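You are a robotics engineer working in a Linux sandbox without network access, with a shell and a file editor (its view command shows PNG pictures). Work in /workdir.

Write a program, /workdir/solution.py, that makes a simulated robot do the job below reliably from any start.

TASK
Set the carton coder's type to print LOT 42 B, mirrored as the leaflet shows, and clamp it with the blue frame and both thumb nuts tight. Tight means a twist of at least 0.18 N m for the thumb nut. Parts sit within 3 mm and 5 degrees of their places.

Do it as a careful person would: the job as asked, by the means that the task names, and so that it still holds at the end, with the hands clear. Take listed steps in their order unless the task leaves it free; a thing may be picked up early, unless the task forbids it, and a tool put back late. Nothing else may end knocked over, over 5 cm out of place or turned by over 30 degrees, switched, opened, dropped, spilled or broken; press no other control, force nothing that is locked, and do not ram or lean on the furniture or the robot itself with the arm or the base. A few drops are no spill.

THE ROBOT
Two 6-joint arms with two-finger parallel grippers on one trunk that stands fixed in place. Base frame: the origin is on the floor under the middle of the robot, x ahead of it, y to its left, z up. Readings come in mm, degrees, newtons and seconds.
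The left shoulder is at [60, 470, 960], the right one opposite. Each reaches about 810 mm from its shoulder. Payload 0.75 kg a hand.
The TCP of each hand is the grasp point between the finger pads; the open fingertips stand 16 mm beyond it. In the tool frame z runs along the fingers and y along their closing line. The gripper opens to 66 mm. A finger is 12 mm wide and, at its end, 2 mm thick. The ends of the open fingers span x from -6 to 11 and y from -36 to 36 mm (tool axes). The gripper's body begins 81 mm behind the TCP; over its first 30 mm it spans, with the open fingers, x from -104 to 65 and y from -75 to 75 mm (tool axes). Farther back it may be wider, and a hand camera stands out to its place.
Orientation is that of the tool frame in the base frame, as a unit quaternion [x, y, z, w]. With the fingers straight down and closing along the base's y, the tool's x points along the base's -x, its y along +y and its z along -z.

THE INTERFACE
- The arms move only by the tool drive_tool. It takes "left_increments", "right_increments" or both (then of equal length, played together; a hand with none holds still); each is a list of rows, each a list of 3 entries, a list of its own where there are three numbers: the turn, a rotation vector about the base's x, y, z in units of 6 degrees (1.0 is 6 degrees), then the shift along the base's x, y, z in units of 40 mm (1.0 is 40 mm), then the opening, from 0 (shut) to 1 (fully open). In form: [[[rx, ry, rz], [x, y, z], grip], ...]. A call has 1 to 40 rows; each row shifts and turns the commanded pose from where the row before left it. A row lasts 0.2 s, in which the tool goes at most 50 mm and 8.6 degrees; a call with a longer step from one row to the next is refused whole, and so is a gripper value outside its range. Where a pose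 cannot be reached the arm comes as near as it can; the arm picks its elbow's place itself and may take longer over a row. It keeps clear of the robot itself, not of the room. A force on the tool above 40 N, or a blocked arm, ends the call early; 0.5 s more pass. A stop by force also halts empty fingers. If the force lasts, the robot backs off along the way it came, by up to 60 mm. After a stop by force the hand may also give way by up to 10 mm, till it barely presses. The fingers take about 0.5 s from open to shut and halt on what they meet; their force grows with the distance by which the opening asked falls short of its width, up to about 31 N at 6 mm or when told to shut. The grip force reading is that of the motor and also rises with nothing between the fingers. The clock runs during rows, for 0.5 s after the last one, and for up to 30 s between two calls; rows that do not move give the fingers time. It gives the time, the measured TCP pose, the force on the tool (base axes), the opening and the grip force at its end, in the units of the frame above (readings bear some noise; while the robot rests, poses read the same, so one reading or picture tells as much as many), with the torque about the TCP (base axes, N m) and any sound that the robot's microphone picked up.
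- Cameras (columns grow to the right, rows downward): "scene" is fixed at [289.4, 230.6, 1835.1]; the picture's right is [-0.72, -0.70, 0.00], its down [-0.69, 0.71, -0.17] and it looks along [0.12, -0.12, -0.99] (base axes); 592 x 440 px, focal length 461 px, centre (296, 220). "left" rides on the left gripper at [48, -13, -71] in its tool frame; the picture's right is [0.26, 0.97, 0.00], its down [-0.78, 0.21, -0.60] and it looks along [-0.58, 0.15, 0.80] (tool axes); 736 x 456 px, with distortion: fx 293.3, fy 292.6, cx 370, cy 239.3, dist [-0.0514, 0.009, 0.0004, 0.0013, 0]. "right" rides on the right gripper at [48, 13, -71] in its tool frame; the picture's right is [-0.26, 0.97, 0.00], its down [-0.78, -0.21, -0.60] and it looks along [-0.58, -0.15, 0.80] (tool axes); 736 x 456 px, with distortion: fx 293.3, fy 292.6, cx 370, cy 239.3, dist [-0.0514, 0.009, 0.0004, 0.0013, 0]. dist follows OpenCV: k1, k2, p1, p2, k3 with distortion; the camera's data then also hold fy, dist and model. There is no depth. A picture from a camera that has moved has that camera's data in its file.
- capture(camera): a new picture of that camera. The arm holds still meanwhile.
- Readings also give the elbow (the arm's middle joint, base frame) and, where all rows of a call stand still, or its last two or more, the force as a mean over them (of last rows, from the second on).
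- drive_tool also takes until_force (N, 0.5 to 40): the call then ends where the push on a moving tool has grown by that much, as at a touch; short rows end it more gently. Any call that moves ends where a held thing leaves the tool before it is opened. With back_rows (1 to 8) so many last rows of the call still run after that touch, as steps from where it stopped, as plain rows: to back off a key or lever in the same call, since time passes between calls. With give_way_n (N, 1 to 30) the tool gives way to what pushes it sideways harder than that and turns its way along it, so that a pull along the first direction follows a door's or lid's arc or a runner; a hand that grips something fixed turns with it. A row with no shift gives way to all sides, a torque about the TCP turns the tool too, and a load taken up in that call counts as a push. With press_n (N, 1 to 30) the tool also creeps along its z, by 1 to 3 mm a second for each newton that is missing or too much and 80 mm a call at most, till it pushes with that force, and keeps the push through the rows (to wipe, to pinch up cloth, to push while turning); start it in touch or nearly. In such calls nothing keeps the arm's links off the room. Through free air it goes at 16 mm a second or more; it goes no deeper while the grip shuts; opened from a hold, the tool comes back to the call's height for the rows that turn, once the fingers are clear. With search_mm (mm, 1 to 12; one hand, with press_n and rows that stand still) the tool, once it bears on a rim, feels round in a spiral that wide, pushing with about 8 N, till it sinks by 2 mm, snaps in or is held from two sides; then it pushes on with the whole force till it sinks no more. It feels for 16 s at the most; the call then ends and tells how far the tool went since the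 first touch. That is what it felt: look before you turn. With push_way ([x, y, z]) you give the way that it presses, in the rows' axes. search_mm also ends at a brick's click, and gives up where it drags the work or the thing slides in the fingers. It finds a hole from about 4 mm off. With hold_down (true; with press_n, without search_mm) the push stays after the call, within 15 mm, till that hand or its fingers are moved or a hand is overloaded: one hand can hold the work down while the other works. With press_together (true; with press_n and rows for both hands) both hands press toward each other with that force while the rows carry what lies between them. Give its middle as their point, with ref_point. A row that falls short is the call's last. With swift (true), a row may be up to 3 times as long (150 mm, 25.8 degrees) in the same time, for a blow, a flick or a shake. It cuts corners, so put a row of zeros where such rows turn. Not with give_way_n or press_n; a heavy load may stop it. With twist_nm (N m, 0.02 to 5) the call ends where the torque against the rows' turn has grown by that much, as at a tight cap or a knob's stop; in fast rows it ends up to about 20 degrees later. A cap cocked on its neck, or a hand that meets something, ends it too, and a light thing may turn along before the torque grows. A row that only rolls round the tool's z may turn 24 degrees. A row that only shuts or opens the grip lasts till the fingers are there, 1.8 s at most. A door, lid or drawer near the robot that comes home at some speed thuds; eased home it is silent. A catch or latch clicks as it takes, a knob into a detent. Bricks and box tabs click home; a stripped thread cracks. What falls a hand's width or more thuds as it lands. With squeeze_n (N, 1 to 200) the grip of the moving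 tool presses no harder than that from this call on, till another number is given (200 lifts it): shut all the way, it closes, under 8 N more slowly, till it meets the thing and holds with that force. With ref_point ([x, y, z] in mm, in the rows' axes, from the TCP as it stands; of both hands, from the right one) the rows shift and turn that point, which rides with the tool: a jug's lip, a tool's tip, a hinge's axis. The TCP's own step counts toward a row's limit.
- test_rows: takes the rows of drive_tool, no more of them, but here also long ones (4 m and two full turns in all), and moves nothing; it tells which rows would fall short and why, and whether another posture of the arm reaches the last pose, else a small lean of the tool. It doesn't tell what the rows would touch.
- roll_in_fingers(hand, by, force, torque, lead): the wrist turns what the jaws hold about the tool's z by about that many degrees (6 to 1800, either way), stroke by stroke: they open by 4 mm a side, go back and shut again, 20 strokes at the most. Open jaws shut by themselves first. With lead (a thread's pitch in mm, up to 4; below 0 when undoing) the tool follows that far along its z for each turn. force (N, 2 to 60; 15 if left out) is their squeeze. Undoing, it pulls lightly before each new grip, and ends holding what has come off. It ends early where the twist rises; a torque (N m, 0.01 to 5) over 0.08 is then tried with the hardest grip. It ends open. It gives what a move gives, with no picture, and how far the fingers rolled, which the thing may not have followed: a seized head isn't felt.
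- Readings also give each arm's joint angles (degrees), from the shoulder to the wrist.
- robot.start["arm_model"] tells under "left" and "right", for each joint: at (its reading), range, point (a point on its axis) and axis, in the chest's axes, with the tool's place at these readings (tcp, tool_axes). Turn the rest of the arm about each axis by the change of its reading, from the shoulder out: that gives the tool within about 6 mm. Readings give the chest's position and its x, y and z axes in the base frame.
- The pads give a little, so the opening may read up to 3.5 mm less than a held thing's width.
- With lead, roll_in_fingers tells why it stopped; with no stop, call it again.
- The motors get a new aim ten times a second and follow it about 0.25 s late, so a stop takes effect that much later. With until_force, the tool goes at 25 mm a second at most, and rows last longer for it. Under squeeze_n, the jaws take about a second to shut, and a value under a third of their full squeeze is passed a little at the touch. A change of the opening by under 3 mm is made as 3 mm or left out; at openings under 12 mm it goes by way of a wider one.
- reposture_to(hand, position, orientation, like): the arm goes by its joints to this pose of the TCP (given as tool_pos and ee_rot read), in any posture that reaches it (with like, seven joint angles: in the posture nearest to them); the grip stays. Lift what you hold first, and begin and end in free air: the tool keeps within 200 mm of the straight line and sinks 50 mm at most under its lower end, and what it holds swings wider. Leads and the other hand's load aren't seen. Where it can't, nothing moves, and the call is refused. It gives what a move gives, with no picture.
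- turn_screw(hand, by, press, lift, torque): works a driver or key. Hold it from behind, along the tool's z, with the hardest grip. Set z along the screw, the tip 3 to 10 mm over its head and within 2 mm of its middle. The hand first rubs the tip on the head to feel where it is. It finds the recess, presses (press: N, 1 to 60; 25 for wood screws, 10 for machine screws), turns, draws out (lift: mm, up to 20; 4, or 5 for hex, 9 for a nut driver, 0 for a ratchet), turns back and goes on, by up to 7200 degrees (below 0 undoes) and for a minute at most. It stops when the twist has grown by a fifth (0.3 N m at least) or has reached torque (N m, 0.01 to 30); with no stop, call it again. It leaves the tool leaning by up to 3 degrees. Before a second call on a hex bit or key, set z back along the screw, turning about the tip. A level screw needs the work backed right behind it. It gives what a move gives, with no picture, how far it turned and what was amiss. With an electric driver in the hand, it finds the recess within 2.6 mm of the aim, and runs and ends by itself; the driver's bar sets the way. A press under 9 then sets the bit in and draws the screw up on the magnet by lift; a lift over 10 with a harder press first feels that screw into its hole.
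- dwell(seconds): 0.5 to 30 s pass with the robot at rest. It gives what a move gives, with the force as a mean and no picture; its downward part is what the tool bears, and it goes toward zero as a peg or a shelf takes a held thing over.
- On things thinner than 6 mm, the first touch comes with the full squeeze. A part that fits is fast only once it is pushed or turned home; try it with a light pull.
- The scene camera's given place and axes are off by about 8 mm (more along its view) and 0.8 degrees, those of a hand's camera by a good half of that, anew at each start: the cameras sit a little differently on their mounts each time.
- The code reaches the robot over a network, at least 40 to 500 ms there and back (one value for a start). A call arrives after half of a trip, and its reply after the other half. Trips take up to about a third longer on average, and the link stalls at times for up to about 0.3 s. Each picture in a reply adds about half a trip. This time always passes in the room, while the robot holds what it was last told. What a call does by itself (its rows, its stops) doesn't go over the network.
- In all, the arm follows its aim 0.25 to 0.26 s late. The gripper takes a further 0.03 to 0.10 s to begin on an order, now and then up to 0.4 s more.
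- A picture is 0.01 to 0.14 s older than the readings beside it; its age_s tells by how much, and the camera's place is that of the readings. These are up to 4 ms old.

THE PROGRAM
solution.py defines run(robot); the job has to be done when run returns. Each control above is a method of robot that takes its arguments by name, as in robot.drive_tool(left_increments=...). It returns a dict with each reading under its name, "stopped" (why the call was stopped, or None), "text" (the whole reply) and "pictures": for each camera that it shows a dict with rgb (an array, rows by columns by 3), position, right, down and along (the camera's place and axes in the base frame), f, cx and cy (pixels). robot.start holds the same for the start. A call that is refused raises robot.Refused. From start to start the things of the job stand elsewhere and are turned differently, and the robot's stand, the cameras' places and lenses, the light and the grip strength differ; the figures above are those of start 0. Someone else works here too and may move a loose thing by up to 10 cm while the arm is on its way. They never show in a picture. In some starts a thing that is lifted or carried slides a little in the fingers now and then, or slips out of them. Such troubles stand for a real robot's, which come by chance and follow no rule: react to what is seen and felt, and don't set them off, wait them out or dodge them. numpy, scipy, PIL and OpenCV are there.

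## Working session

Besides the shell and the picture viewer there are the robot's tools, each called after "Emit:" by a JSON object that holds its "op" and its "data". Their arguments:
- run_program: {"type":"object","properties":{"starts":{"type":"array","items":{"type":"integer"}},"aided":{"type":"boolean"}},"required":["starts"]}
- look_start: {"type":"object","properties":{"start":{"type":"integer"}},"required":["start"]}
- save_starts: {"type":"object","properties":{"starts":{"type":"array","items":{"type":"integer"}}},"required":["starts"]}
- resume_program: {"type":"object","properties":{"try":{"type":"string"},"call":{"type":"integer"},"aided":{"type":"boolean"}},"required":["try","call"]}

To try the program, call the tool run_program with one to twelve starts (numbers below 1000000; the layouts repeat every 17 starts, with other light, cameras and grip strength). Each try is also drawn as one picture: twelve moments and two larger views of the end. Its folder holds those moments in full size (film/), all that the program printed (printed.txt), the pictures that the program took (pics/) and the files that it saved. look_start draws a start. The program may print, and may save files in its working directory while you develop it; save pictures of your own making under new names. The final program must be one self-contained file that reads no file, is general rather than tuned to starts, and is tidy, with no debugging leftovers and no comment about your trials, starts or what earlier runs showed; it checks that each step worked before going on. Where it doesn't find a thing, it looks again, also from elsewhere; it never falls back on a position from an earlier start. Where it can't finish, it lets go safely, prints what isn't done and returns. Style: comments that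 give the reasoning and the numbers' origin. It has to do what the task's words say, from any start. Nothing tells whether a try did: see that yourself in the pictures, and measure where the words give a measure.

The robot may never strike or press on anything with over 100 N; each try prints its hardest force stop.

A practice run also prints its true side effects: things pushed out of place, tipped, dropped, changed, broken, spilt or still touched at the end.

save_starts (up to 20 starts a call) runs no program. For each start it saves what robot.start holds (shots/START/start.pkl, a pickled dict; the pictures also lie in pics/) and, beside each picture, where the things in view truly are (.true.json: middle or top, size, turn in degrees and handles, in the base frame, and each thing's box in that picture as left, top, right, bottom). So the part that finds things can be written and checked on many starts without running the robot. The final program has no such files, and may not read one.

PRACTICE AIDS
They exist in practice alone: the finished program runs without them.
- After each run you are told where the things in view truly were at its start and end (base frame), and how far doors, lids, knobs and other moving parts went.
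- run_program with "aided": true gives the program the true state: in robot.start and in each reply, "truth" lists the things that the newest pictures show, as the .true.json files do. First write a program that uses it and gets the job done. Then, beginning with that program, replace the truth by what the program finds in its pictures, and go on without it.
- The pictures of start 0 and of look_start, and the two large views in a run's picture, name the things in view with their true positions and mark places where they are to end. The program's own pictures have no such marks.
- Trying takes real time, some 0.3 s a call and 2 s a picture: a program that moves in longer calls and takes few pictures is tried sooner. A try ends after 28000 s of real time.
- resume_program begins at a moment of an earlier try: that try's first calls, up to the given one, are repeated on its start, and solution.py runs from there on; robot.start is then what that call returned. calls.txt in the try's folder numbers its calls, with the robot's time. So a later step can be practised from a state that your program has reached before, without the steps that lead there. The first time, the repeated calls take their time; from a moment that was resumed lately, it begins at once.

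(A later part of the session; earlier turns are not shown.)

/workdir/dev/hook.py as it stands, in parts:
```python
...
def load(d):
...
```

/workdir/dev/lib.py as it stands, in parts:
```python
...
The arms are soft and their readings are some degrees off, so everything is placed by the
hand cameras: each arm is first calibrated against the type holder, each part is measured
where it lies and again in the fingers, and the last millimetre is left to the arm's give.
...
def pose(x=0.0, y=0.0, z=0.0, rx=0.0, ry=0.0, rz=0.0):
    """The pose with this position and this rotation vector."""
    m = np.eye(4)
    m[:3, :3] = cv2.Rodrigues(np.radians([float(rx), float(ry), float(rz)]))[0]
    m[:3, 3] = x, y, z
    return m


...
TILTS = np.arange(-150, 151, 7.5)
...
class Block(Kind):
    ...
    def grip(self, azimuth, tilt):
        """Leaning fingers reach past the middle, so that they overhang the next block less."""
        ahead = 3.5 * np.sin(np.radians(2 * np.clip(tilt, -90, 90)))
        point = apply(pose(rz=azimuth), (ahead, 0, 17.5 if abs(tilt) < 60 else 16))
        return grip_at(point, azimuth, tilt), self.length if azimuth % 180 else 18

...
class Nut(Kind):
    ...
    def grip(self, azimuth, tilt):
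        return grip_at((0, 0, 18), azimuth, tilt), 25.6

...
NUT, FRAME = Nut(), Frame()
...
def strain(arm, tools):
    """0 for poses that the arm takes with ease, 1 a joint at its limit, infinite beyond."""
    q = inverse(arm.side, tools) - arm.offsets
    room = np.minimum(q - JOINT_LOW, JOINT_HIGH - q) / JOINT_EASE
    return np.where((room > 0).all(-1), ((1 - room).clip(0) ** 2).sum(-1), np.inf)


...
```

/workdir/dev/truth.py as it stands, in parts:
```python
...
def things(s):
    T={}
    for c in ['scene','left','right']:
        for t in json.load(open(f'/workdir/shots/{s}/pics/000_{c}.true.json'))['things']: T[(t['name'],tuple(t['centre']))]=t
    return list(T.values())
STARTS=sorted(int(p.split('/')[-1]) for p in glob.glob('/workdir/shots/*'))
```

```bash
cd /workdir && cat src/g_job.py; cat build.py dev/hook.py dev/t_res.py
```

```text
# ---------------------------------------------------------------- the job

class Job(Handler):

    def work(self):
        steps = [(BLOCKS[name], self.set_block) for name in ROW] + [(FRAME, self.set_frame)] + 2 * [(NUT, self.set_nut)]
        troubles = 0
        while len(self.fitted) < len(steps):
            note("STATE", self, len(self.fitted))
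            kind, step = steps[len(self.fitted)]
            part = self.wanted(kind)
            try:
                step(part)
            except Trouble as trouble:
                note("TROUBLE", trouble)
                troubles += 1
                if troubles > 6:
                    raise
                self.recover(part)

    def recover(self, part):
        """Free the hands and look at what is now where the trouble was."""
        where = part.middle
        for arm in self.workers:
            if arm.held:
                where = apply(arm.tool, PAD)
                if arm.opening > 8:
                    self.put_aside(arm)
                arm.held = None
            if not arm.parked:
                arm.relax()
                arm.set_opening(arm.opening + PLAY)
                arm.line(raised(arm.tool, HOVER), 0.3)
        self.survey(where)

    def put_aside(self, arm):
        places = self.resting_places(arm.held)
        costs = self.grip_costs(arm.held, places)[:, self.workers.index(arm), arm.grip_index]
        costs += norm(places[:, :3, 3] - arm.tool[:3, 3], axis=1) / 200
        if np.isfinite(costs).any():
            self.put_down(arm, places[costs.argmin()] @ arm.held.kind.grips[arm.grip_index])

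    def wanted(self, kind):
        """The loose part of this kind, looking for it again if it is not known."""
        for _ in range(3):
            known = [part for part in self.parts if part.kind is kind]
            if known:
                return max(known, key=lambda part: part.score)
            self.survey()
        raise Trouble(f"the {kind.name} is not to be seen")

    def sight_holder(self, arm, picture):
        """Where this picture has the holder: the calibration's last error drops out."""
        for part in self.fitted + [Part(arm.held.kind, arm.tool @ arm.hold, 1)] * bool(arm.held):
            for solid in part.kind.solids:
                picture.hide(apply(part.pose, solid), 4)
        found = fit(pocket_edges, self.holder, [picture], (2, 2, 1.5, 0.4, 0.4, 0.6), (8, 5, 3, 2))
        note("PIC", "sight", picture, arm.tool[:3, 3], 65, [(pocket_edges, found.pose)])
        note("sight", found.share, found.count, six(inv(self.holder) @ found.pose))
        return found.pose if found.count > 15 else self.holder

    def hover(self, arm, place):
        """Bring the held part to a pose in the holder's frame and see how things really stand."""
        self.travel(arm, self.holder @ place @ inv(arm.hold))
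        picture = arm.look()
        self.check_hold(arm, picture)
        return self.sight_holder(arm, picture)

    def seat(self, arm, goal, depth, twist):
        """Lower the held part by `depth` to its goal; if it lands on a rim, stir it till it drops."""
        def height():
            note("seat", six(inv(goal) @ arm.tool @ arm.hold), arm.opening)
            return (arm.tool @ arm.hold)[2, 3] - goal[2, 3]

        arm.line(raised(goal, depth + 4) @ inv(arm.hold), 0.3, free=False)
        height()
        arm.line(raised(goal, depth - 8) @ inv(arm.hold), 0.1, free=False)
        for radius in (2.5, 4, 5.5):
            level = height()
            if level < depth - 3.5:
                break
            t = np.linspace(0, 1, 60)
            size = np.minimum(1, 6 * np.minimum(t, 1 - t))
            poses = [goal @ pose(r * np.cos(a), r * np.sin(a), level - 6, rz=twist * r * np.sin(2.5 * a))
                     for r, a in zip(radius * size, 4 * np.pi * t)]
            arm.follow(inverse(arm.side, np.array(poses) @ inv(arm.hold)), 0.06, free=False)
        if height() > depth - 3.5:
            return False
        arm.line(raised(goal, -6) @ inv(arm.hold), 0.15, free=False)
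        return height() < 2.5

    def set_block(self, part):
        name = part.kind.name
        x = POCKET_END - sum(BLOCKS[n].length for n in ROW[:ROW.index(name)]) - part.kind.length / 2
        final = self.grip_costs(part, self.holder @ pose(x, 0, FLOOR)[None])[0]
        final[:, part.kind.widths != 18] = np.inf
        arm = self.fetch(part, final)
        note("STATE", self, name)
        for _ in range(4):
            holder = self.hover(arm, pose(x - 4, 0, FLOOR + FACE_Z + 6))
            arm.line(holder @ pose(x - 4, 0, RIM + 6) @ inv(arm.hold), 0.3)
            if self.seat(arm, holder @ pose(x + (0.5 if name == ROW[-1] else -4), 0, FLOOR), RIM - FLOOR, 0.4):
                break
        else:
            raise Trouble(f"the {name} does not go into the pocket")
        level = (inv(holder) @ arm.tool @ arm.hold)[2, 3]
        arm.line(holder @ pose(x + 4, 0, level - 2) @ inv(arm.hold), 0.1, free=False)
        note("pushed", six(inv(holder @ pose(x, 0, FLOOR)) @ arm.tool @ arm.hold))
        self.let_go(arm)
        self.parts.remove(part)
        self.fitted.append(part)
        part.pose = self.holder @ pose(x, 0, FLOOR)
        arm.set_opening(66)
        arm.look()

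    def set_frame(self, part):
        goals = np.array([pose(0, 0, FLOOR + FOOT, rz=yaw) for yaw in (0, 180)])
        costs = self.grip_costs(part, self.holder @ raised(goals, 4))
        arm = self.fetch(part, costs.min(0))
        note("STATE", self, "frame")
        goal = goals[strain(arm, self.holder @ goals @ inv(arm.hold)).argmin()]
        for _ in range(4):
            holder = self.hover(arm, raised(goal, 30))
            if self.seat(arm, holder @ goal, STUD_TOP - FLOOR - FOOT, 0.4):
                break
        self.let_go(arm)
        self.parts.remove(part)
        self.fitted.append(part)
        part.pose = self.holder @ goal
        arm.look()

    def set_nut(self, part):
        x = STUD_X if len(self.fitted) == 5 else -STUD_X
        yaws = np.arange(0, -360, -15)
        costs = self.grip_costs(part, np.array([self.holder @ pose(x, 0, THREAD_END, rz=yaw) for yaw in yaws]))
        spans = np.array([3, 4, 6, 8, 12])
        strokes = np.array([np.max([np.roll(costs, -k, 0) for k in range(span + 1)], 0) + 4 / span for span in spans])
        arm = self.fetch(part, strokes.min((0, 1)))
        note("STATE", self, "nut")
        mine = strokes[:, :, self.workers.index(arm), arm.grip_index]
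        span, first = np.unravel_index(mine.argmin(), mine.shape)
        note("stroke", spans[span] * 15, mine.min())
        place = pose(x, 0, THREAD_START, rz=yaws[first])
        for _ in range(4):
            holder = self.hover(arm, raised(place, 16))
            if self.seat(arm, holder @ place, STUD_TOP - THREAD_START, 0):
                break
        else:
            raise Trouble("the nut does not go onto its stud")
        self.screw_down(arm, holder @ place, 15 * spans[span])
        self.parts.remove(part)
        self.fitted.append(part)
        part.pose = self.holder @ pose(x, 0, THREAD_END)

    def screw_down(self, arm, top, stroke):
        def turn(start, end, press, pace, **options):
            sunk = min(turned / 360, THREAD_START - THREAD_END)
            poses = np.array([top @ pose(z=-sunk - press, rz=-a) for a in np.linspace(start, end, 25)])
            arm.follow(np.vstack([arm.joints, inverse(arm.side, poses @ grip)]), pace, not press, **options)
            note("TRU", self, arm, top @ pose(z=-sunk, rz=-end), inv(grip), turned, end, arm.twist)

        turned, grip = 0, inv(arm.hold)
        while turned < 3600:
            halted = False
            try:
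                turn(0, stroke, 4, 1 if turned + stroke < 1900 else 0.5, twist_nm=0.15)
            except Halted:
                halted = True
                note("TRU", self, arm, top, inv(grip), turned, "halt", arm.twist)
            turned += -six(inv(top) @ arm.tool @ inv(grip))[5] % 360 if halted else stroke
            arm.held, grip = None, NUT.grips[arm.grip_index]
            arm.set_opening(26 + PLAY)
            turn(-six(inv(top @ pose(rz=-stroke / 2)) @ arm.tool @ inv(grip))[5] + stroke / 2, 0, 0, 1)
            arm.set_opening(0)
            if halted:
                for a in (0, 4, 8):
                    turn(a, a + 4, 4, 0.2)
                break
        arm.relax()
        arm.set_opening(26 + PLAY)
        arm.line(raised(arm.tool, HOVER), 0.3)


def run(robot):
    job = Job(robot)
    job.find_holder()
    job.survey(pictures=[sighting[0] for sighting in job.sightings])
    job.work()
    note("STATE", job)
import glob,sys
# usage: build.py [dev tail file]   -> dev/lib.py (plain) and solution.py
src='\n\n'.join(open(f).read() for f in sorted(glob.glob('/workdir/src/*.py')))
open('/workdir/dev/lib.py','w').write(src+'\ndef note(*a): print(*a)\n')
if len(sys.argv)>1:
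    tail='' if sys.argv[1]=='final' else '\n\n'+''.join(open(f).read() for f in sys.argv[1:] if f!='dev')+'\nimport sys;sys.path.insert(0,"/workdir/dev")\nimport hook\nrun=hook.wrap(run,globals())\n'
    if sys.argv[1]=='final': src=''.join(l for l in src.splitlines(True) if not l.strip().startswith('note('))
    open('/workdir/solution.py','w').write(src+tail)
"development only: logs every call, lets a log be replayed"
import pickle,time,numpy as np,sys
np.set_printoptions(suppress=True,precision=2,linewidth=200)
class Rec:
    def __init__(s,r):
        s.r=r;s.Refused=r.Refused;s.start=r.start;s.f=open('log.pkl','wb');s.n=0;s.t=0;s.truth={};s.put('start',{},r.start)
    def put(s,name,k,r):
        import cv2
        if isinstance(r,dict):
            r=dict(r);s.t=r.get('time',s.t);s.last=r
            r['pictures']={c:dict(p,rgb=cv2.imencode('.png',np.asarray(p['rgb']),[16,1])[1]) for c,p in r.get('pictures',{}).items()}
        pickle.dump((name,k,r),s.f);s.f.flush()
    def __getattr__(s,name):
        def call(**k):
            s.n+=1
            try: r=getattr(s.r,name)(**k)
            except s.r.Refused as e: s.put(name,k,str(e));raise
            s.put(name,k,r)
            ex=[l for l in r['text'].split('\n') if not l.startswith(('left_','right_','chest','time','left joints','right joints','stops so'))]
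            if name!='capture' and (ex or r['stopped']): s.note('REPLY',name,r['stopped'],ex)
            return r
        return call
def wrap(run,G):
    def run2(robot):
        rec=robot if hasattr(type(robot),'replay') else Rec(robot);out=open('out.txt','w')
        def note(*a):
            if isinstance(a[0],str) and a[0]=='STATE': save(G,a[1],'state%d.pkl'%rec.n);a=a[:1]+a[2:]
            if isinstance(a[0],str) and a[0]=='PIC':
                import dbg,cv2,os
                if 'KEEP' in G: G['KEEP'].append((rec.n,a[1],a[2],a[2].clear.copy(),a[5]))
                cv2.imwrite('v%04d%s.jpg'%(rec.n,a[1]),dbg.crop(a[2],a[3],a[4],400,a[5],'%d %s'%(rec.n,a[1]),.8));return
            if isinstance(a[0],str) and a[0]=='TRU':
                j,arm,goal,hold=a[1:5];inv=np.linalg.inv
                a=(*a[5:],G['six'](inv(goal)@arm.tool@hold).round(1),arm.opening,[(G['apply'](inv(j.holder),t['centre']).round().tolist(),t.get('yaw'),t.get('tilt')) for t in rec.last.get('truth',[]) if 'nut' in t['name'] and np.linalg.norm(t['centre']-goal[:3,3])<50])
            print('[%d %.0fs]'%(rec.n,rec.t),*['%.2f'%x if isinstance(x,(float,np.floating)) else x for x in a],file=out,flush=True)
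        G['note']=rec.note=note;G['REC']=rec
        try: return run(rec)
        except Exception:
            import traceback;e=sys.exc_info();note('CRASH',repr(e[1]),'\n',[(f.name,f.lineno) for f in traceback.extract_tb(e[2])][1:])
            if rec is robot: raise End('crash') from e[1]
    return run2
def load(d):
    import cv2
    f=open(d+'/log.pkl','rb')
    while 1:
        try: name,k,r=pickle.load(f)
        except EOFError: return
        if isinstance(r,dict):
            for p in r['pictures'].values(): p['rgb']=cv2.imdecode(p['rgb'],1)
        yield name,k,r
class End(BaseException): pass
class Replay:
    replay=True
    class Refused(Exception): pass
    def __init__(s,d,stop=1e9): s.L=load(d);s.last=s.start=next(s.L)[2];s.n=0;s.t=0;s.stop=stop
    def __getattr__(s,name):
        def call(**k):
            e=next(s.L,None);s.n+=1
            if e is None or e[0]!=name or s.n>s.stop: raise End((s.n,name))
            if isinstance(e[2],str): raise s.Refused(e[2])
            s.t=e[2].get('time',s.t);s.last=e[2];return e[2]
        return call
def save(G,obj,f):
    names={id(v):k for k,v in G.items() if isinstance(v,type) and v.__module__ not in('builtins',) and k!='Rotation' or k in('NUT','FRAME','REC')}
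    names.update({id(v):'B:'+k for k,v in G['BLOCKS'].items()})
    class P(pickle.Pickler):
        def persistent_id(s,o):
            if isinstance(o,G['Picture']): o.channels={}
            return names.get(id(o))
    P(open(f,'wb')).dump(obj)
def restore(G,run,n):
    import glob
    class U(pickle.Unpickler):
        def persistent_load(s,k): return G['BLOCKS'][k[2:]] if k.startswith('B:') else G.get(k)
    return U(open(sorted(glob.glob(f'/workdir/runs/*{run}'))[-1]+f'/state{n}.pkl','rb')).load()
def resumed(robot):
    import hook
    r,n=open('/workdir/tmp/resume.txt').read().split();j=hook.restore(globals(),r,int(n));REC.n=int(n);return j
def run(robot):
    j=resumed(robot);j.work();note('STATE',j)
```

View /workdir/start0/pics/000_scene.png

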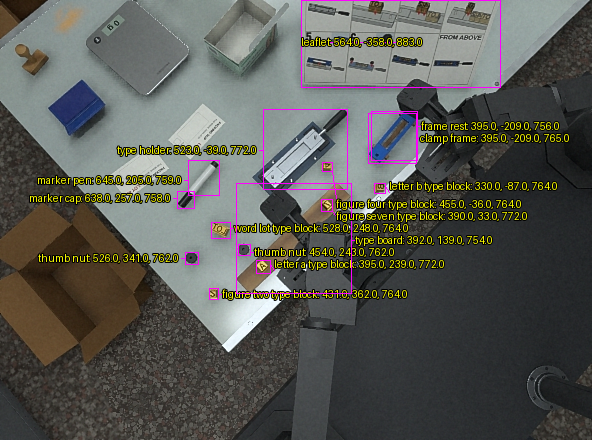

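```bash
cd /workdir && cat o v dev/dbg.py dev/ed.py dev/moves.py dev/calls.py dev/replay.py; ls runs | tail -20; ./o 021_start3 'zzzz' 200 | cut -c1-170 | head -120; df -h . | tail -1
```

```text
#!/bin/bash
# o RUN [grep -v pattern] [tail]
d=$(ls -d /workdir/runs/*$1 | tail -1); echo "== $d"
grep -Ev "\] (holder|${2:-zzzz})" $d/out.txt | sed -E 's/array\(//g; s/ +/ /g; s/\[ /[/g' | cut -c1-170 | tail -${3:-200}
#!/usr/bin/env python3
# v RUN|dry pattern cols [size]  -> tmp/a.png
import sys,glob,re,cv2,numpy as np
d='/workdir/tmp/dry' if sys.argv[1]=='dry' else sorted(glob.glob('/workdir/runs/*'+sys.argv[1]))[-1]
F=[f for f in sorted(glob.glob(d+'/v*.jpg')) if re.search(sys.argv[2],f.split('/')[-1])];c=int(sys.argv[3]);s=int(sys.argv[4]) if len(sys.argv)>4 else 400
I=[cv2.resize(cv2.imread(f),(s,s),interpolation=cv2.INTER_AREA) for f in F]
while len(I)%c:I.append(I[0]*0)
cv2.imwrite('/workdir/tmp/a.png',np.vstack([np.hstack(I[i:i+c]) for i in range(0,len(I),c)]));print(len(F))
import sys,pickle,glob;sys.path.insert(0,'/workdir/dev')
from lib import *
np.set_printoptions(suppress=True,precision=2,linewidth=200)
def grid(ims,cols,f='/workdir/tmp/a.png'):
    ims=list(ims)
    while len(ims)%cols: ims.append(ims[0]*0)
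    cv2.imwrite(f,np.vstack([np.hstack(ims[i:i+cols]) for i in range(0,len(ims),cols)]))
def crop(p,at,half,out=256,marks=(),text='',gamma=1):
    "view of +-half mm round base point; marks: (model,pose)"
    c=p.project(at);s=half*p.focal[0]/max(20,((np.array(at)-p.camera[:3,3])@p.camera[:3,2]));k=out/2/s
    A=np.float32([[k,0,out/2-k*c[0]],[0,k,out/2-k*c[1]]])
    im=cv2.warpAffine(np.ascontiguousarray(p.rgb[...,::-1]),A,(out,out),flags=cv2.INTER_CUBIC)
    if gamma!=1: im=(255*(im/255)**gamma).astype(np.uint8)
    for (model,m),col in zip(marks,[(0,0,255),(0,255,0),(255,0,255),(255,255,0)]*5):
        for e in model(apply(inv(m),p.camera[:3,3])):
            P=apply(m,e.points)
            for u in p.project(P[p.sees(P)]): cv2.circle(im,tuple(np.round((A@np.r_[u,1])*16).astype(int)),12,col,-1,cv2.LINE_AA,4)
    cv2.putText(im,text,(2,12),0,.42,(0,255,255),1)
    return im
def old(run,cam):
    L=pickle.load(open(f'/workdir/runs/{run}/log.pkl','rb'));o=[]
    for i,e in enumerate(L):
        if e[0]=='cap' and e[1]==cam:
            p=Picture(e[2]['pictures'][cam]);p.r=r=e[3];p.tag=L[i+1][1] if i+1<len(L) and L[i+1][0]=='obj' else None;o.append(p)
            q=np.array(r[cam+'_joint angles'])[[0,1,3,4,5,6]]*([-1,1,1,-1,1,-1] if cam=='left' else 1)
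            m=forward(cam,q);m[:3,3]=r[cam+'_tool_pos'];p.q=inverse(cam,m);p.w=r[cam+'_grip_width']
    return o
def sub(f,a,b):
    f='/workdir/src/'+f+'.py';s=open(f).read();assert s.count(a)==1,(f,s.count(a),a[:60]);open(f,'w').write(s.replace(a,b))
def span(f,a,z,b):
    "replace from a up to (not including) z"
    f='/workdir/src/'+f+'.py';s=open(f).read();assert s.count(a)==1,(f,s.count(a),a[:60]);i=s.index(a);j=s.index(z,i+1) if z else len(s);open(f,'w').write(s[:i]+b+s[j:])
import sys;sys.path.insert(0,'/workdir/dev')
import hook,glob,re
d=sorted(glob.glob('/workdir/runs/*'+sys.argv[1]))[-1];seen=set();a=int(sys.argv[3]) if len(sys.argv)>3 else 0;b=int(sys.argv[4]) if len(sys.argv)>4 else 1e9
for n,(name,k,r) in enumerate(hook.load(d)):
    if n>b: break
    for t in (r.get('truth',[]) if isinstance(r,dict) else []):
        key=(t['name'],tuple(t['centre']),t.get('yaw'),t.get('tilt'))
        if re.search(sys.argv[2],t['name']) and key not in seen:
            seen.add(key)
            if n>=a: print(n,*key)
import sys;sys.path.insert(0,'/workdir/dev')
import hook,glob,numpy as np
d=sorted(glob.glob('/workdir/runs/*'+sys.argv[1]))[-1];a,b=int(sys.argv[2]),int(sys.argv[3])
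for n,(name,k,r) in enumerate(hook.load(d)):
    if n>b: break
    if n<a or name=='capture': continue
    if isinstance(r,str): print(n,name,r);continue
    h=k.get('hand') or ('left' if 'left_increments' in k else 'right');rows=k.get(h+'_increments',[])
    print(n,name[:5],h[0],'t',r['time'],len(rows),(sum(np.array(x[1]) for x in rows)*40).round(1) if rows else '',r[h+'_tool_pos'],np.delete(r[h+'_joint angles'],2),r[h+'_ft_force'],r[h+'_grip_width'])
import sys,os,runpy;sys.path.insert(0,'/workdir/dev')
import hook,glob
def replay(run,stop=1e9,f='/workdir/solution.py'):
    "returns the globals and the stack's locals (by function name) where the replay ended"
    d=sorted(glob.glob(f'/workdir/runs/*{run}'))[-1];os.makedirs('/workdir/tmp/dry',exist_ok=True);os.chdir('/workdir/tmp/dry')
    G={'__name__':'sol','KEEP':[]};exec(compile(open(f or d+'/solution.py').read(),f or d+'/solution.py','exec'),G);L={}
    try: G['run'](hook.Replay(d,stop))
    except hook.End as e:
        tb=(e.__cause__ or e).__traceback__
        while tb: L[tb.tb_frame.f_code.co_name]=tb.tb_frame.f_locals;tb=tb.tb_next
        print('ended',e,list(L)[2:-1])
    os.chdir('/workdir');return G,L
if __name__=='__main__': replay(sys.argv[1]);print(open('/workdir/tmp/dry/out.txt').read()[-int(sys.argv[2]) if len(sys.argv)>2 else 0:])
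014_start3
014_start32
014_start9
015_start23
015_start3
016_start23
017_start10
017_start23
017_start5
018_start3
019_start0
019_start3
020_start0
020_start3
021_start0
021_start3
022_start3
023_start3
024_start0
025_start3
== /workdir/runs/021_start3
[59 130s] spot [320. -278. 762.] ('frame', 0.87, [320.05, -279.17, 765.26]), 3)
[63 136s] spot [560. 76. 750.] ('4', 0.87, [564.42, 79.8 , 762.08]), 1)
[63 136s] spot [462. 46. 750.] ('B', 0.77, [458.73, 53.44, 761.75]), 2)
[68 158s] spot [429. 212. 750.] ('LOT', 0.79, [435.56, 209.44, 763.19]), 1)
[68 158s] spot [543. 21. 750.] ('2', 0.83, [549.16, 25.97, 762.15]), 1)
[68 158s] spot [391. 108. 750.] ('A', 0.59, [387.17, 112.43, 772.73]), 5)
[70 168s] spot [364. -94. 750.] ('7', 0.63, [359.36, -92.76, 770.9 ]), 0)
[72 172s] spot [365. -1. 750.] ('7', 0.65, [370.41, -2.54, 766.21]), 175)
[72 172s] spot [406. -190. 750.] ('nut', 0.77, [407.92, -187.75, 761. ]), 2)
[76 180s] spot [630. -10. 750.] ('nut', 0.23, [627.02, -1.57, 758.14]), 70)
[78 183s] spot [466. 110. 750.] ('nut', 0.81, [465.96, 105.29, 759.23]), 1)
[78 183s] STATE 0
[78 183s] plan LOT left 1 15.00 0.07 2.48 0.00
[81 193s] measure LOT 0.98 204 0.81 [0.43 -0.85 -0.57 -0.81 -0.9 -0.08]
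[83 197s] at grip [-0.92 1.06 -1.4 ]
[85 200s] shut [0.56 -0.85 0.62] 35.40 36.40
[87 202s] hold LOT 0.96 159 [0.93 0.1 -0.67 -0.2 -0.89 -0.23] 35.40
[89 205s] hold LOT 0.99 163 [0.32 -0.01 -0.59 -0.18 -0.51 -0.16] 35.40
[90 207s] put down [3.07 -0.88 1.34]
[93 211s] plan LOT right 2 22.50 0.17 0.23 0.00
[96 222s] measure LOT 0.97 179 0.68 [-0.28 0.2 -0.36 -0.12 0.17 -0.66]
[98 225s] at grip [-0.71 -1.48 -0.23]
[100 228s] shut [-0.17 -0.32 -0.09] 17.40 18.00
[102 230s] hold LOT 0.93 145 [0.15 0.23 -0.44 -0.24 -0.34 -0.18] 17.40
[102 230s] STATE LOT
[105 240s] hold LOT 0.99 154 [-0.13 -0. 0.22 -0.08 0.11 -0.17] 17.40
[105 240s] sight 0.98 131 [-0.03 0.29 -0.06 0.02 -0.06 -0.04]
[107 243s] seat [0.73 -0.61 11.28 -0.07 -0.06 -0.2 ] 17.40
[108 245s] seat [-0.74 0.48 0.8 0.24 0.11 -0.13] 17.40
[108 245s] seat [-0.74 0.48 0.8 0.24 0.11 -0.13] 17.40
[109 247s] seat [-1.79 0.61 -0.47 0.37 0.41 0.11] 17.40
[110 249s] pushed [0.8 -0.8 -0.39 0.44 0.41 0.22]
[115 254s] STATE 1
[115 254s] plan 4 left 1 15.00 0.17 2.07 0.00
[118 265s] measure 4 0.94 128 0.83 [1.69 -0.88 -0.65 -0.38 -2.15 0.91]
[120 269s] at grip [-0.63 1.85 -3.15]
[123 273s] shut [0.72 -1.39 0.7 ] 15.00 16.00
[125 275s] hold 4 0.99 74 [1.21 0. -2.57 -0.11 -1.81 -0.05] 15.00
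[127 283s] hold 4 0.99 75 [-0.03 0.01 0.15 -0.06 -0.19 -0.1 ] 15.00
[128 286s] put down [-0.26 0.73 1.35]
[131 289s] plan 4 right 0 0.00 0.00 0.00 0.00
[134 300s] measure 4 0.00 0 -0.04 [9.11 5.32 0. 0. 0. -0. ]
[134 300s] TROUBLE the 4 is not where it was
[147 316s] spot [316. 70. 750.] ('4', 0.81, [317.22, 75.59, 761.69]), 0)
[151 323s] spot [362. -94. 750.] ('7', 0.68, [359.86, -91.94, 770.57]), 1)
[153 328s] spot [391. 120. 750.] ('A', 0.64, [387.59, 111.69, 770.22]), 3)
[153 328s] spot [377. 1. 750.] ('1', 0.31, [372.94, 0.24, 777.42]), 5)
[153 328s] STATE 1
[153 328s] plan 4 right 2 -15.00 1.23 0.15 0.00
[155 342s] measure 4 0.97 112 0.86 [0.71 0.09 -0.27 0. -0.99 -0.37]
[160 350s] at grip [0.07 -0.37 -0.13]
[161 352s] shut [0.23 -0.35 -0.53] 17.00 18.00
[163 354s] hold 4 0.86 74 [-0.64 0.05 0.04 0.09 -0.9 -0.21] 17.00
[163 354s] STATE 4
[165 358s] hold 4 0.85 73 [0.41 0.1 -0.38 -0.16 1.35 0.1 ] 17.00
[165 358s] sight 0.85 110 [0.09 0.18 -0.22 0.46 -0.12 -0.05]
[167 361s] seat [-0.43 -0.39 11.28 0.11 -0.02 -0.08] 17.00
[168 363s] seat [-0.56 -0.3 0.3 0.31 0.17 0.26] 17.00
[168 363s] seat [-0.56 -0.3 0.3 0.31 0.17 0.26] 17.00
[169 365s] seat [-1.02 0.43 0.09 0.29 0.09 0.11] 17.00
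[170 366s] pushed [0.24 -0.43 0.11 0.37 0.49 0.21]
[175 373s] STATE 2
[175 373s] plan 2 left 2 -30.00 0.28 2.30 0.00
[178 383s] measure 2 0.85 106 0.90 [0.54 -0.22 0.59 0.13 -0.91 0.78]
[180 387s] at grip [0.97 1.23 -0.37]
[181 388s] shut [2.62 0.66 -0.67] 17.00 18.00
[183 390s] hold 2 0.79 72 [-0.7 -0.07 0.1 0.1 -0.94 0.17] 17.00
[185 393s] hold 2 0.64 62 [1.97 0.01 2.43 -0.67 -1.62 -0.04] 17.00
[186 396s] put down [-0.51 -1.73 1.14]
[189 400s] plan 2 right 0 0.00 0.00 0.00 0.00
[192 410s] measure 2 0.94 111 0.76 [0.18 0.51 0.02 0.02 0.43 0.03]
[194 414s] at grip [-0.13 0.94 1.18]
[195 415s] shut [-0.23 0.94 0.18] 17.00 18.00
[197 417s] hold 2 0.82 69 [0.41 0.23 -0.91 0.06 -0.65 0.05] 17.00
[197 417s] STATE 2
[199 421s] hold 2 0.89 75 [-0.09 -0.02 0.16 0.1 0.08 0.26] 17.00
[199 421s] sight 0.99 91 [0.42 0.11 -0.24 0.56 0.01 0.06]
[201 425s] seat [0.69 -1.22 9.85 -0.24 -0.28 0.17] 17.00
[202 427s] seat [0.16 -0.47 1.14 -0.24 -0.42 0.22] 17.00
[202 427s] seat [0.16 -0.47 1.14 -0.24 -0.42 0.22] 17.00
[203 428s] seat [-1.02 0.47 1.23 -0.11 -0.13 0.09] 17.00
[204 430s] pushed [0.22 -0.65 1.14 0.22 0.24 0.21]
[209 436s] STATE 3
[209 436s] plan B left 0 0.00 0.02 2.00 0.00
[212 446s] measure B 0.97 134 0.80 [-0.28 -0.83 0.4 -1.17 -0.41 -0.11]
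[214 450s] at grip [0.23 0.22 1.43]
[215 451s] shut [0.39 0.32 0.42] 17.10 18.00
[217 453s] hold B 0.97 91 [0.42 -0.04 -1.27 -0.4 -0.19 0.05] 17.10
[219 456s] hold B 0.99 92 [-0.35 0.1 0.6 -0.1 0.35 -0.19] 17.10
[220 458s] put down [-0.44 -0.72 0.5 ]
[223 462s] plan B right 0 0.00 0.00 0.00 0.00
[226 475s] measure B 1.00 125 0.74 [0.52 0.97 -0.52 -0.08 -0.1 -0.25]
[228 478s] at grip [-0.25 -0.9 -0.08]
[229 480s] shut [-0.14 -0.68 -0.18] 17.10 18.00
[231 482s] hold B 0.96 89 [-0.06 0.15 -0.44 0.49 0.04 0.15] 17.10
[231 482s] STATE B
[233 486s] hold B 0.99 92 [0.03 -0.02 -0.11 0.41 -0.28 0.23] 17.10
[233 486s] sight 0.99 84 [0.15 0.14 -0.42 0.5 -0. -0.03]
[235 489s] seat [-1.49 -0.25 10.96 0.13 -0.18 0.17] 17.10
[236 491s] seat [-1.5 -0.18 1.36 0.2 0.04 0.25] 17.10
[236 491s] seat [-1.5 -0.18 1.36 0.2 0.04 0.25] 17.10
[237 493s] seat [-1.82 0.15 0.26 0.33 0.19 0.24] 17.10
[238 495s] pushed [0.15 -0.02 0.46 0.19 0.31 0.09]
[243 500s] STATE 4
[243 500s] plan frame right 0 0.00 0.00 0.00 0.00
[245 506s] measure frame 0.98 120 0.69 [-0.52 0.35 -1.12 0.44 0.6 0.08]
[247 510s] at grip [0.51 1.78 1.49]
[248 511s] shut [0.81 1.77 1.49] 35.00 36
[250 513s] hold frame 1.00 108 [-0.04 0.09 -0.11 0.41 -0.05 0.1 ] 35.00
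[250 513s] STATE frame
[252 520s] hold frame 1.00 108 [-0.01 0.01 -0.07 0.4 0.14 0.02] 35.00
[252 520s] sight 1.00 40 [0.15 0.12 -0.12 -0. -0.01 -0.02]
[253 521s] seat [1.5 -1.65 19.94 -0.38 -0.55 0.08] 35.00
[254 523s] seat [0.44 -1.27 9.04 -0.65 -0.56 0.01] 35.00
[254 523s] seat [0.44 -1.27 9.04 -0.65 -0.56 0.01] 35.00
[255 525s] seat [-0.4 -0.14 -0.95 -0.3 -0.2 0.09] 35.00
[259 529s] STATE
/dev/vda        252G  4.6G   77G   6% /
```

```bash
cd /workdir && ./o 025_start3 zzz 60 | cut -c1-150; cat dev/t_nut2.py; ./o 024_start0 zzz 400 | grep -n -i -E "halt|REPLY|plan|stroke|seat|sight" | cut -c1-170 | head -40
```

```text
== /workdir/runs/025_start3
[362 802s] [(-50, -32.0, 0, 0.14), (-40, -42.0, 0, 0.08), (-30, -52.0, 0, 0.12), (-20, -63.0, 0, 0.07), (-10, -72.0, 0, 0.13), (0, -82.0, 0, 0.12), (1
[372 821s] [(169.0, 0, 0.25), (168.0, 0, 0.31), (168.0, 0, 0.18), 0.14, 0.07, 0.07] [-0.5 0.7 -10.4 0.2 -0. -0.3] 24.30
[382 836s] [(167.0, 0, 0.33), (166.0, 0, 0.35), (165.0, 0, 0.29), 0.21, 0.14, 0.16] [-1. 0.3 -10.6 0.2 0.1 -0. ] 24.50
[392 851s] [(164.0, 0, 0.35), (163.0, 0, 0.31), (163.0, 0, 0.33), 0.24, 0.2, 0.26] [-1.3 0.2 -10.8 0.2 0.1 0.6] 24.60
[402 866s] [(162.0, 0, 0.31), (161.0, 0, 0.32), (160.0, 0, 0.4), 0.3, 0.28, 0.26] [-1. 0.1 -11.1 0.2 0.1 0.4] 24.80
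[409 876s] [(159.0, 0, 0.37), (158.0, 0, 0.4), (157.0, 0, 0.4)] [-1.2 0.2 -10.5 0.1 0. 0.6] 24.80
[416 886s] [(156.0, 0, 0.43), (155.0, 0, 0.38), (154.0, 0, 0.33)] [-1.4 0.4 -9.9 0.2 0.1 0.3] 24.80
[423 897s] [(153.0, 0, 0.32), (152.0, 0, 0.44), (151.0, 0, 0.43)] [-1.5 0.1 -10.5 0.1 0. 0.9] 24.60
[430 907s] [(151.0, 0, 0.34), (150.0, 0, 0.47), (149.0, 0, 0.48)] [-1.1 0.2 -10.4 0.2 -0. 0.4] 24.30
[437 918s] [(148.0, 0, 0.24), (148.0, 0, 0.47), (147.0, 0, 0.44)] [-0.9 0.3 -10.3 0. -0.1 0.7] 24.30
[444 929s] [(147.0, 0, 0.27), (147.0, 0, 0.34), (146.0, 0, 0.45)] [-0.3 0.3 -11.3 0.2 -0.3 0.3] 24.30
[451 940s] [(146.0, 0, 0.33), (146.0, 0, 0.25), (145.0, 0, 0.43)] [-1.1 0.3 -11.2 0.1 -0. 0.8] 24.30
[458 950s] [(145.0, 0, 0.3), (145.0, 0, 0.27), (144.0, 0, 0.37)] [-1.2 0.5 -10.7 0. 0. 0.6] 24.30
def run(robot):
    j=resumed(robot);arm=[a for a in j.workers if a.held][0];goal=j.goal
    def turn(a,b,z0,z1,pace=1): arm.follow(inverse(arm.side,np.array([goal@pose(0,0,z,rz=-x) for x,z in np.linspace((a,z0),(b,z1),30)])@inv(arm.hold)),pace,free=False)
    def yaw(): return [(t['yaw'],t['tilt']) for t in REC.last['truth'] if 'nut' in t['name'] and t['centre'][2]>780][0]
    z=-12.4;a=120
    arm.set_opening(40);turn(a,-60,z,z);arm.set_opening(0);a=-60;L=[]
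    for i in range(17):
        turn(a,a+10,z-3,z-3,.5);a+=10;L.append((a,*yaw(),round(float(arm.twist),2)))
    note(L)
    for k in range(12):
        arm.relax();arm.set_opening(40);turn(a,0,z,z);arm.set_opening(0);a=0;L=[]
        for i in range(3):
            turn(a,a+5,z-3,z-3,.5);a+=5;L.append((*yaw(),round(float(arm.twist),2)))
        if k<4:
            for i in range(3): arm.read(robot.dwell(seconds=1));L.append(round(float(arm.twist),2))
        note(L,six(inv(goal@pose(rz=-a))@arm.tool@arm.hold).round(1),arm.opening)
    arm.relax();arm.set_opening(40)
    arm.line(raised(arm.tool,40))
3:[210 419s] plan nut left 6 -45.00 0.64 2.21 0.67
9:[219 438s] stroke 45 2.21
11:[221 443s] sight 0.41 13 [-1.07 0.36 -0.34 -0.04 0.1 0.12]
12:[222 445s] seat [2.53 0.51 8.73 -0.02 -0.07 0.02] 24.40
13:[223 447s] seat [1.02 -0.24 -1.1 -0.17 0.04 0.15] 24.40
14:[223 447s] seat [1.02 -0.24 -1.1 -0.17 0.04 0.15] 24.40
15:[224 448s] seat [0.98 -0.66 -1.19 -0.2 -0.11 0.05] 24.40
114:[421 928s] REPLY drive_tool stopped in row 10 (left hand): the torque grew by the amount asked; the commanded pose is now the measured one ['stopped in row 10 (left h
115:[421 928s] 2205 halt -0.05 [-0.1 -1.7 -7.3 -0.6 -0.4 -28.2] 24.40 [([60.0, 1.0, 40.0], 72.0, 0)]
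121:[431 944s] plan nut left 6 -15.00 0.05 0.87 0.83
127:[438 955s] stroke 90 0.87
129:[440 959s] sight 1.00 78 [-0.34 -0.08 0.01 0.19 0.08 -0.22]
130:[441 961s] seat [-2.21 0. 12.66 0.17 0.22 -0. ] 24.40
131:[442 963s] seat [-2.78 -1.1 4.23 -0.37 0.78 -0.37] 24.40
132:[443 967s] seat [-0.3 -0.39 -1.68 0.23 0.13 -0.12] 24.40
133:[443 967s] seat [-0.3 -0.39 -1.68 0.23 0.13 -0.12] 24.40
134:[444 968s] seat [-0.44 -0.81 -1.66 0.02 0.19 -0.17] 24.40
181:[537 1273s] REPLY drive_tool stopped in row 3 (left hand): the torque grew by the amount asked; the commanded pose is now the measured one ['stopped in row 3 (left ha
182:[537 1273s] 2070 halt -0.14 [-0.5 -0.4 -6.3 0.2 0.1 -6. ] 24.40 [([-80.0, -2.0, 40.0], 39.0, 0)]
```

```bash
cd /workdir && ls runs/024_start0 | head -30; tail -5 runs/024_start0/printed.txt; ./o 024_start0 zzz 16 | cut -c1-160; ls runs/*leaf* pics | head
```

```text
calls.txt
film
film.png
log.pkl
out.txt
pics
printed.txt
solution.py
state210.pkl
state219.pkl
state431.pkl
state438.pkl
state547.pkl
v0213measure.jpg
v0219hold.jpg
v0221hold.jpg
v0221sight.jpg
v0433measure.jpg
v0438hold.jpg
v0440hold.jpg
v0440sight.jpg
== /workdir/runs/024_start0
[519 1212s] 1710 0 -0.09 [-0.5 -0.1 -0.2 0.1 0.1 0.1] 39.20 [([-80.0, -2.0, 41.0], 44.0, 0)]
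[521 1220s] 1710 90 0.11 [0.6 -1.1 -0.5 -0.2 -0.2 0.2] 24.40 [([-80.0, -2.0, 41.0], -46.0, 0)]
[523 1225s] 1800 0 -0.10 [-1.3 0.2 0.9 -0.2 0.2 -0.1] 39.20 [([-80.0, -2.0, 41.0], -46.0, 0)]
[525 1232s] 1800 90 0.12 [0.7 -1. 0.3 -0.2 -0.3 0.3] 24.40 [([-79.0, -2.0, 41.0], -136.0, 0)]
[527 1238s] 1890 0 -0.10 [-0.5 -0.7 -0.3 -0. -0.1 0. ] 39.20 [([-79.0, -2.0, 41.0], -136.0, 0)]
[529 1247s] 1890 90 0.17 [0.7 -1.8 -0.4 -0.2 -0.2 0.5] 24.40 [([-80.0, -2.0, 40.0], 134.0, 0)]
[531 1253s] 1980 0 -0.08 [-1.6 -0.4 -1.7 -0.3 0.1 -0. ] 39.20 [([-79.0, -2.0, 40.0], 134.0, 0)]
[533 1265s] 1980 90 0.22 [0.4 -1.9 -2.2 -0.3 -0.3 0.6] 24.40 [([-80.0, -2.0, 40.0], 45.0, 0)]
[535 1270s] 2070 0 -0.05 [0.5 -1. -0.9 -0.2 -0. 0.1] 39.20 [([-80.0, -2.0, 40.0], 45.0, 0)]
[537 1273s] REPLY drive_tool stopped in row 3 (left hand): the torque grew by the amount asked; the commanded pose is now the measured one ['stopped in row 3 (l
[537 1273s] 2070 halt -0.14 [-0.5 -0.4 -6.3 0.2 0.1 -6. ] 24.40 [([-80.0, -2.0, 40.0], 39.0, 0)]
[540 1277s] 2075.97 0 -0.14 [-1.4 0.4 2.3 -0. -0. -0.2] 39.20 [([-80.0, -2.0, 40.0], 39.0, 0)]
[542 1281s] 2075.97 4 0.09 [-1.1 -0.5 1.9 -0.3 0.3 0.4] 24.40 [([-79.0, -2.0, 40.0], 37.0, 0)]
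[543 1283s] 2075.97 8 0.07 [-1. -0.6 1.7 -0.3 0.4 0.4] 24.40 [([-80.0, -2.0, 40.0], 33.0, 0)]
[544 1285s] 2075.97 12 0.08 [-1. -0.6 1.7 -0.4 0.4 0.4] 24.40 [([-80.0, -2.0, 40.0], 29.0, 0)]
[547 1289s] STATE
pics:ls: cannot access 'runs/*leaf*': No such file or directory
```

```bash
cd /workdir && cat dev/truth.py; python3 build.py; cat > tmp/r0.py <<'E'
import sys;sys.path.insert(0,'/workdir/dev')
from dbg import *
import json,os
class A:
    def __init__(s,side): s.side=side;s.offsets=np.zeros(6)
S=sorted(int(x) for x in os.listdir('shots'))
for L in range(17):
    row=[];odd=set()
    for s in S:
        if s%17!=L: continue
        T={}
        for f in glob.glob(f'shots/{s}/**/*.true.json',recursive=True):
            d=json.load(open(f));d=d if isinstance(d,list) else d.get('things',d)
            for t in d: T[(t['name'],tuple(t['centre']))]=t
        h=[t for t in T.values() if t['name']=='type holder']
        for t in T.values():
            if t.get('tilt',0)>4 and any(k in t['name'] for k in('block','nut','clamp')): odd.add((t['name'].replace(' type block','').split()[-1],t['tilt']))
        if not h: continue
        h=h[0];H=pose(*h['centre'][:2],h['centre'][2]-22,rz=h['yaw'])
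        if s==0: print(h)
        r=[]
        for x in (60,-80):
            best=99
            for side in('left','right'):
                for tilt in TILTS[abs(TILTS)<61]:
                    st=strain(A(side),np.array([H@pose(x,0,28.4,rz=y)@NUT.grip(0,tilt)[0] for y in range(0,360,15)]))
                    ok=np.max([np.roll(st,k) for k in range(5)],0).min()<0.4
                    if ok: best=min(best,abs(tilt))
            r.append(int(best))
        row.append('%d:%d/%d'%(s,*r))
    print(L,' '.join(row),sorted(odd))
E
python3 tmp/r0.py
```

```text
import json,glob
def things(s):
    T={}
    for c in ['scene','left','right']:
        for t in json.load(open(f'/workdir/shots/{s}/pics/000_{c}.true.json'))['things']: T[(t['name'],tuple(t['centre']))]=t
    return list(T.values())
STARTS=sorted(int(p.split('/')[-1]) for p in glob.glob('/workdir/shots/*'))
{'name': 'type holder', 'centre': [523.0, -39.0, 772.0], 'size': [256.0, 42.0, 36.0], 'yaw': -91.0, 'tilt': 0, 'foot_top_z': [754.0, 790.0], 'box': [240, 207, 288, 245]}
0 0:7/15 17:0/15 34:0/15 102:7/15 119:0/15 136:0/15 153:0/15 []
1 1:0/15 18:0/15 35:0/15 103:0/15 120:0/15 137:0/15 154:0/15 [('four', 12)]
2 2:0/15 19:0/15 36:0/15 104:0/15 121:0/15 138:0/15 155:0/15 []
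3 3:0/0 20:0/0 37:0/0 105:0/0 122:0/0 139:0/0 156:0/0 []
4 4:0/7 21:0/22 38:0/22 106:0/22 123:0/22 140:0/22 157:0/22 []
5 5:15/7 22:22/0 39:22/0 107:22/0 124:22/0 141:22/0 158:22/0 [('b', 100)]
6 6:0/15 23:0/15 40:15/15 108:0/15 125:0/15 142:0/15 159:0/15 [('two', 90)]
7 7:0/22 24:0/22 41:0/22 109:0/22 126:0/22 143:0/22 160:0/0 []
8 8:0/7 25:0/0 42:0/7 110:0/7 127:0/7 144:0/7 []
9 9:0/15 26:0/15 43:0/15 111:0/15 128:0/15 145:0/15 []
10 10:30/37 27:7/7 44:0/15 61:30/37 95:0/15 112:99/99 129:0/15 146:30/37 [('lot', 17)]
11 11:22/0 28:22/0 45:22/0 113:22/0 130:22/0 147:22/0 []
12 12:22/15 29:0/15 46:0/15 63:0/15 114:0/15 131:22/15 148:22/15 []
13 13:15/22 30:0/7 47:0/7 64:0/7 115:0/7 132:0/7 149:0/7 []
14 14:0/0 31:0/0 48:0/0 116:0/22 133:0/0 150:0/22 [('lot', 7)]
15 15:0/15 32:0/0 49:0/15 100:0/15 117:0/15 134:0/15 151:0/15 [('two', 90)]
16 16:0/0 33:0/0 50:0/0 101:0/0 118:0/0 135:0/0 152:0/0 []
```

```bash
cd /workdir && cat > tmp/r0.py <<'E'
import sys;sys.path.insert(0,'/workdir/dev')
from dbg import *
from truth import *
class A:
    def __init__(s,side): s.side=side;s.offsets=np.zeros(6)
for L in range(17):
    row=[]
    for s in STARTS:
        if s%17!=L: continue
        h=[t for t in things(s) if t['name']=='type holder']
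        if not h: row.append('%d:?'%s);continue
        h=h[0];H=pose(*h['centre'][:2],h['centre'][2]-22,rz=h['yaw'])
        r=[]
        for x in (70.3,-70.3):
            best=99
            for side in('left','right'):
                for tilt in TILTS[abs(TILTS)<61]:
                    st=strain(A(side),np.array([H@pose(x,0,28.4,rz=y)@NUT.grip(0,tilt)[0] for y in range(0,360,15)]))
                    ok=np.max([np.roll(st,k) for k in range(4)],0).min()<0.95
                    if ok: best=min(best,abs(tilt))
            r.append(int(best))
        if L in(10,12,13) or s<17 or s in(25,40,160,21,22): row.append('%d:%d/%d(%d,%d,%d)'%(s,*r,*h['centre'][:2],h['yaw']))
    print(L,' '.join(row))
E
python3 tmp/r0.py
```

```text
0 0:0/15(523,-39,-91)
1 1:0/7(502,-118,-90)
2 2:0/15(484,-78,-82)
3 3:0/0(482,-179,-98)
4 4:0/7(529,-143,-82) 21:0/15(522,-93,-82)
5 5:7/7(515,3,-86) 22:22/0(511,53,-86)
6 6:0/15(461,-68,-101) 40:15/15(528,-40,-56)
7 7:0/22(531,-65,-88) 160:0/0(487,-217,-88)
8 8:0/7(465,-59,-85) 25:0/0(533,-253,-85)
9 9:0/7(463,-90,-96)
10 10:30/30(591,-69,-57) 27:7/7(642,-627,-102) 44:0/7(451,-75,-102) 61:30/30(591,-69,-57) 78:? 95:0/15(510,-37,-102) 112:45/45(660,-84,-57) 129:0/7(451,-75,-102) 146:30/30(591,-69,-57)
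11 11:22/0(508,58,-86)
12 12:15/15(545,3,-84) 29:0/15(501,-52,-84) 46:0/15(501,-52,-84) 63:0/15(501,-52,-84) 114:0/15(501,-52,-84) 131:15/15(545,3,-84) 148:15/15(545,3,-84)
13 13:15/22(552,-27,-88) 30:0/7(506,-129,-88) 47:0/7(506,-129,-88) 64:0/7(506,-129,-88) 115:0/7(506,-129,-88) 132:0/7(506,-129,-88) 149:0/7(506,-129,-88)
14 14:0/0(472,5,-94)
15 15:0/15(473,-67,-96)
16 16:0/0(491,-16,-81)
```

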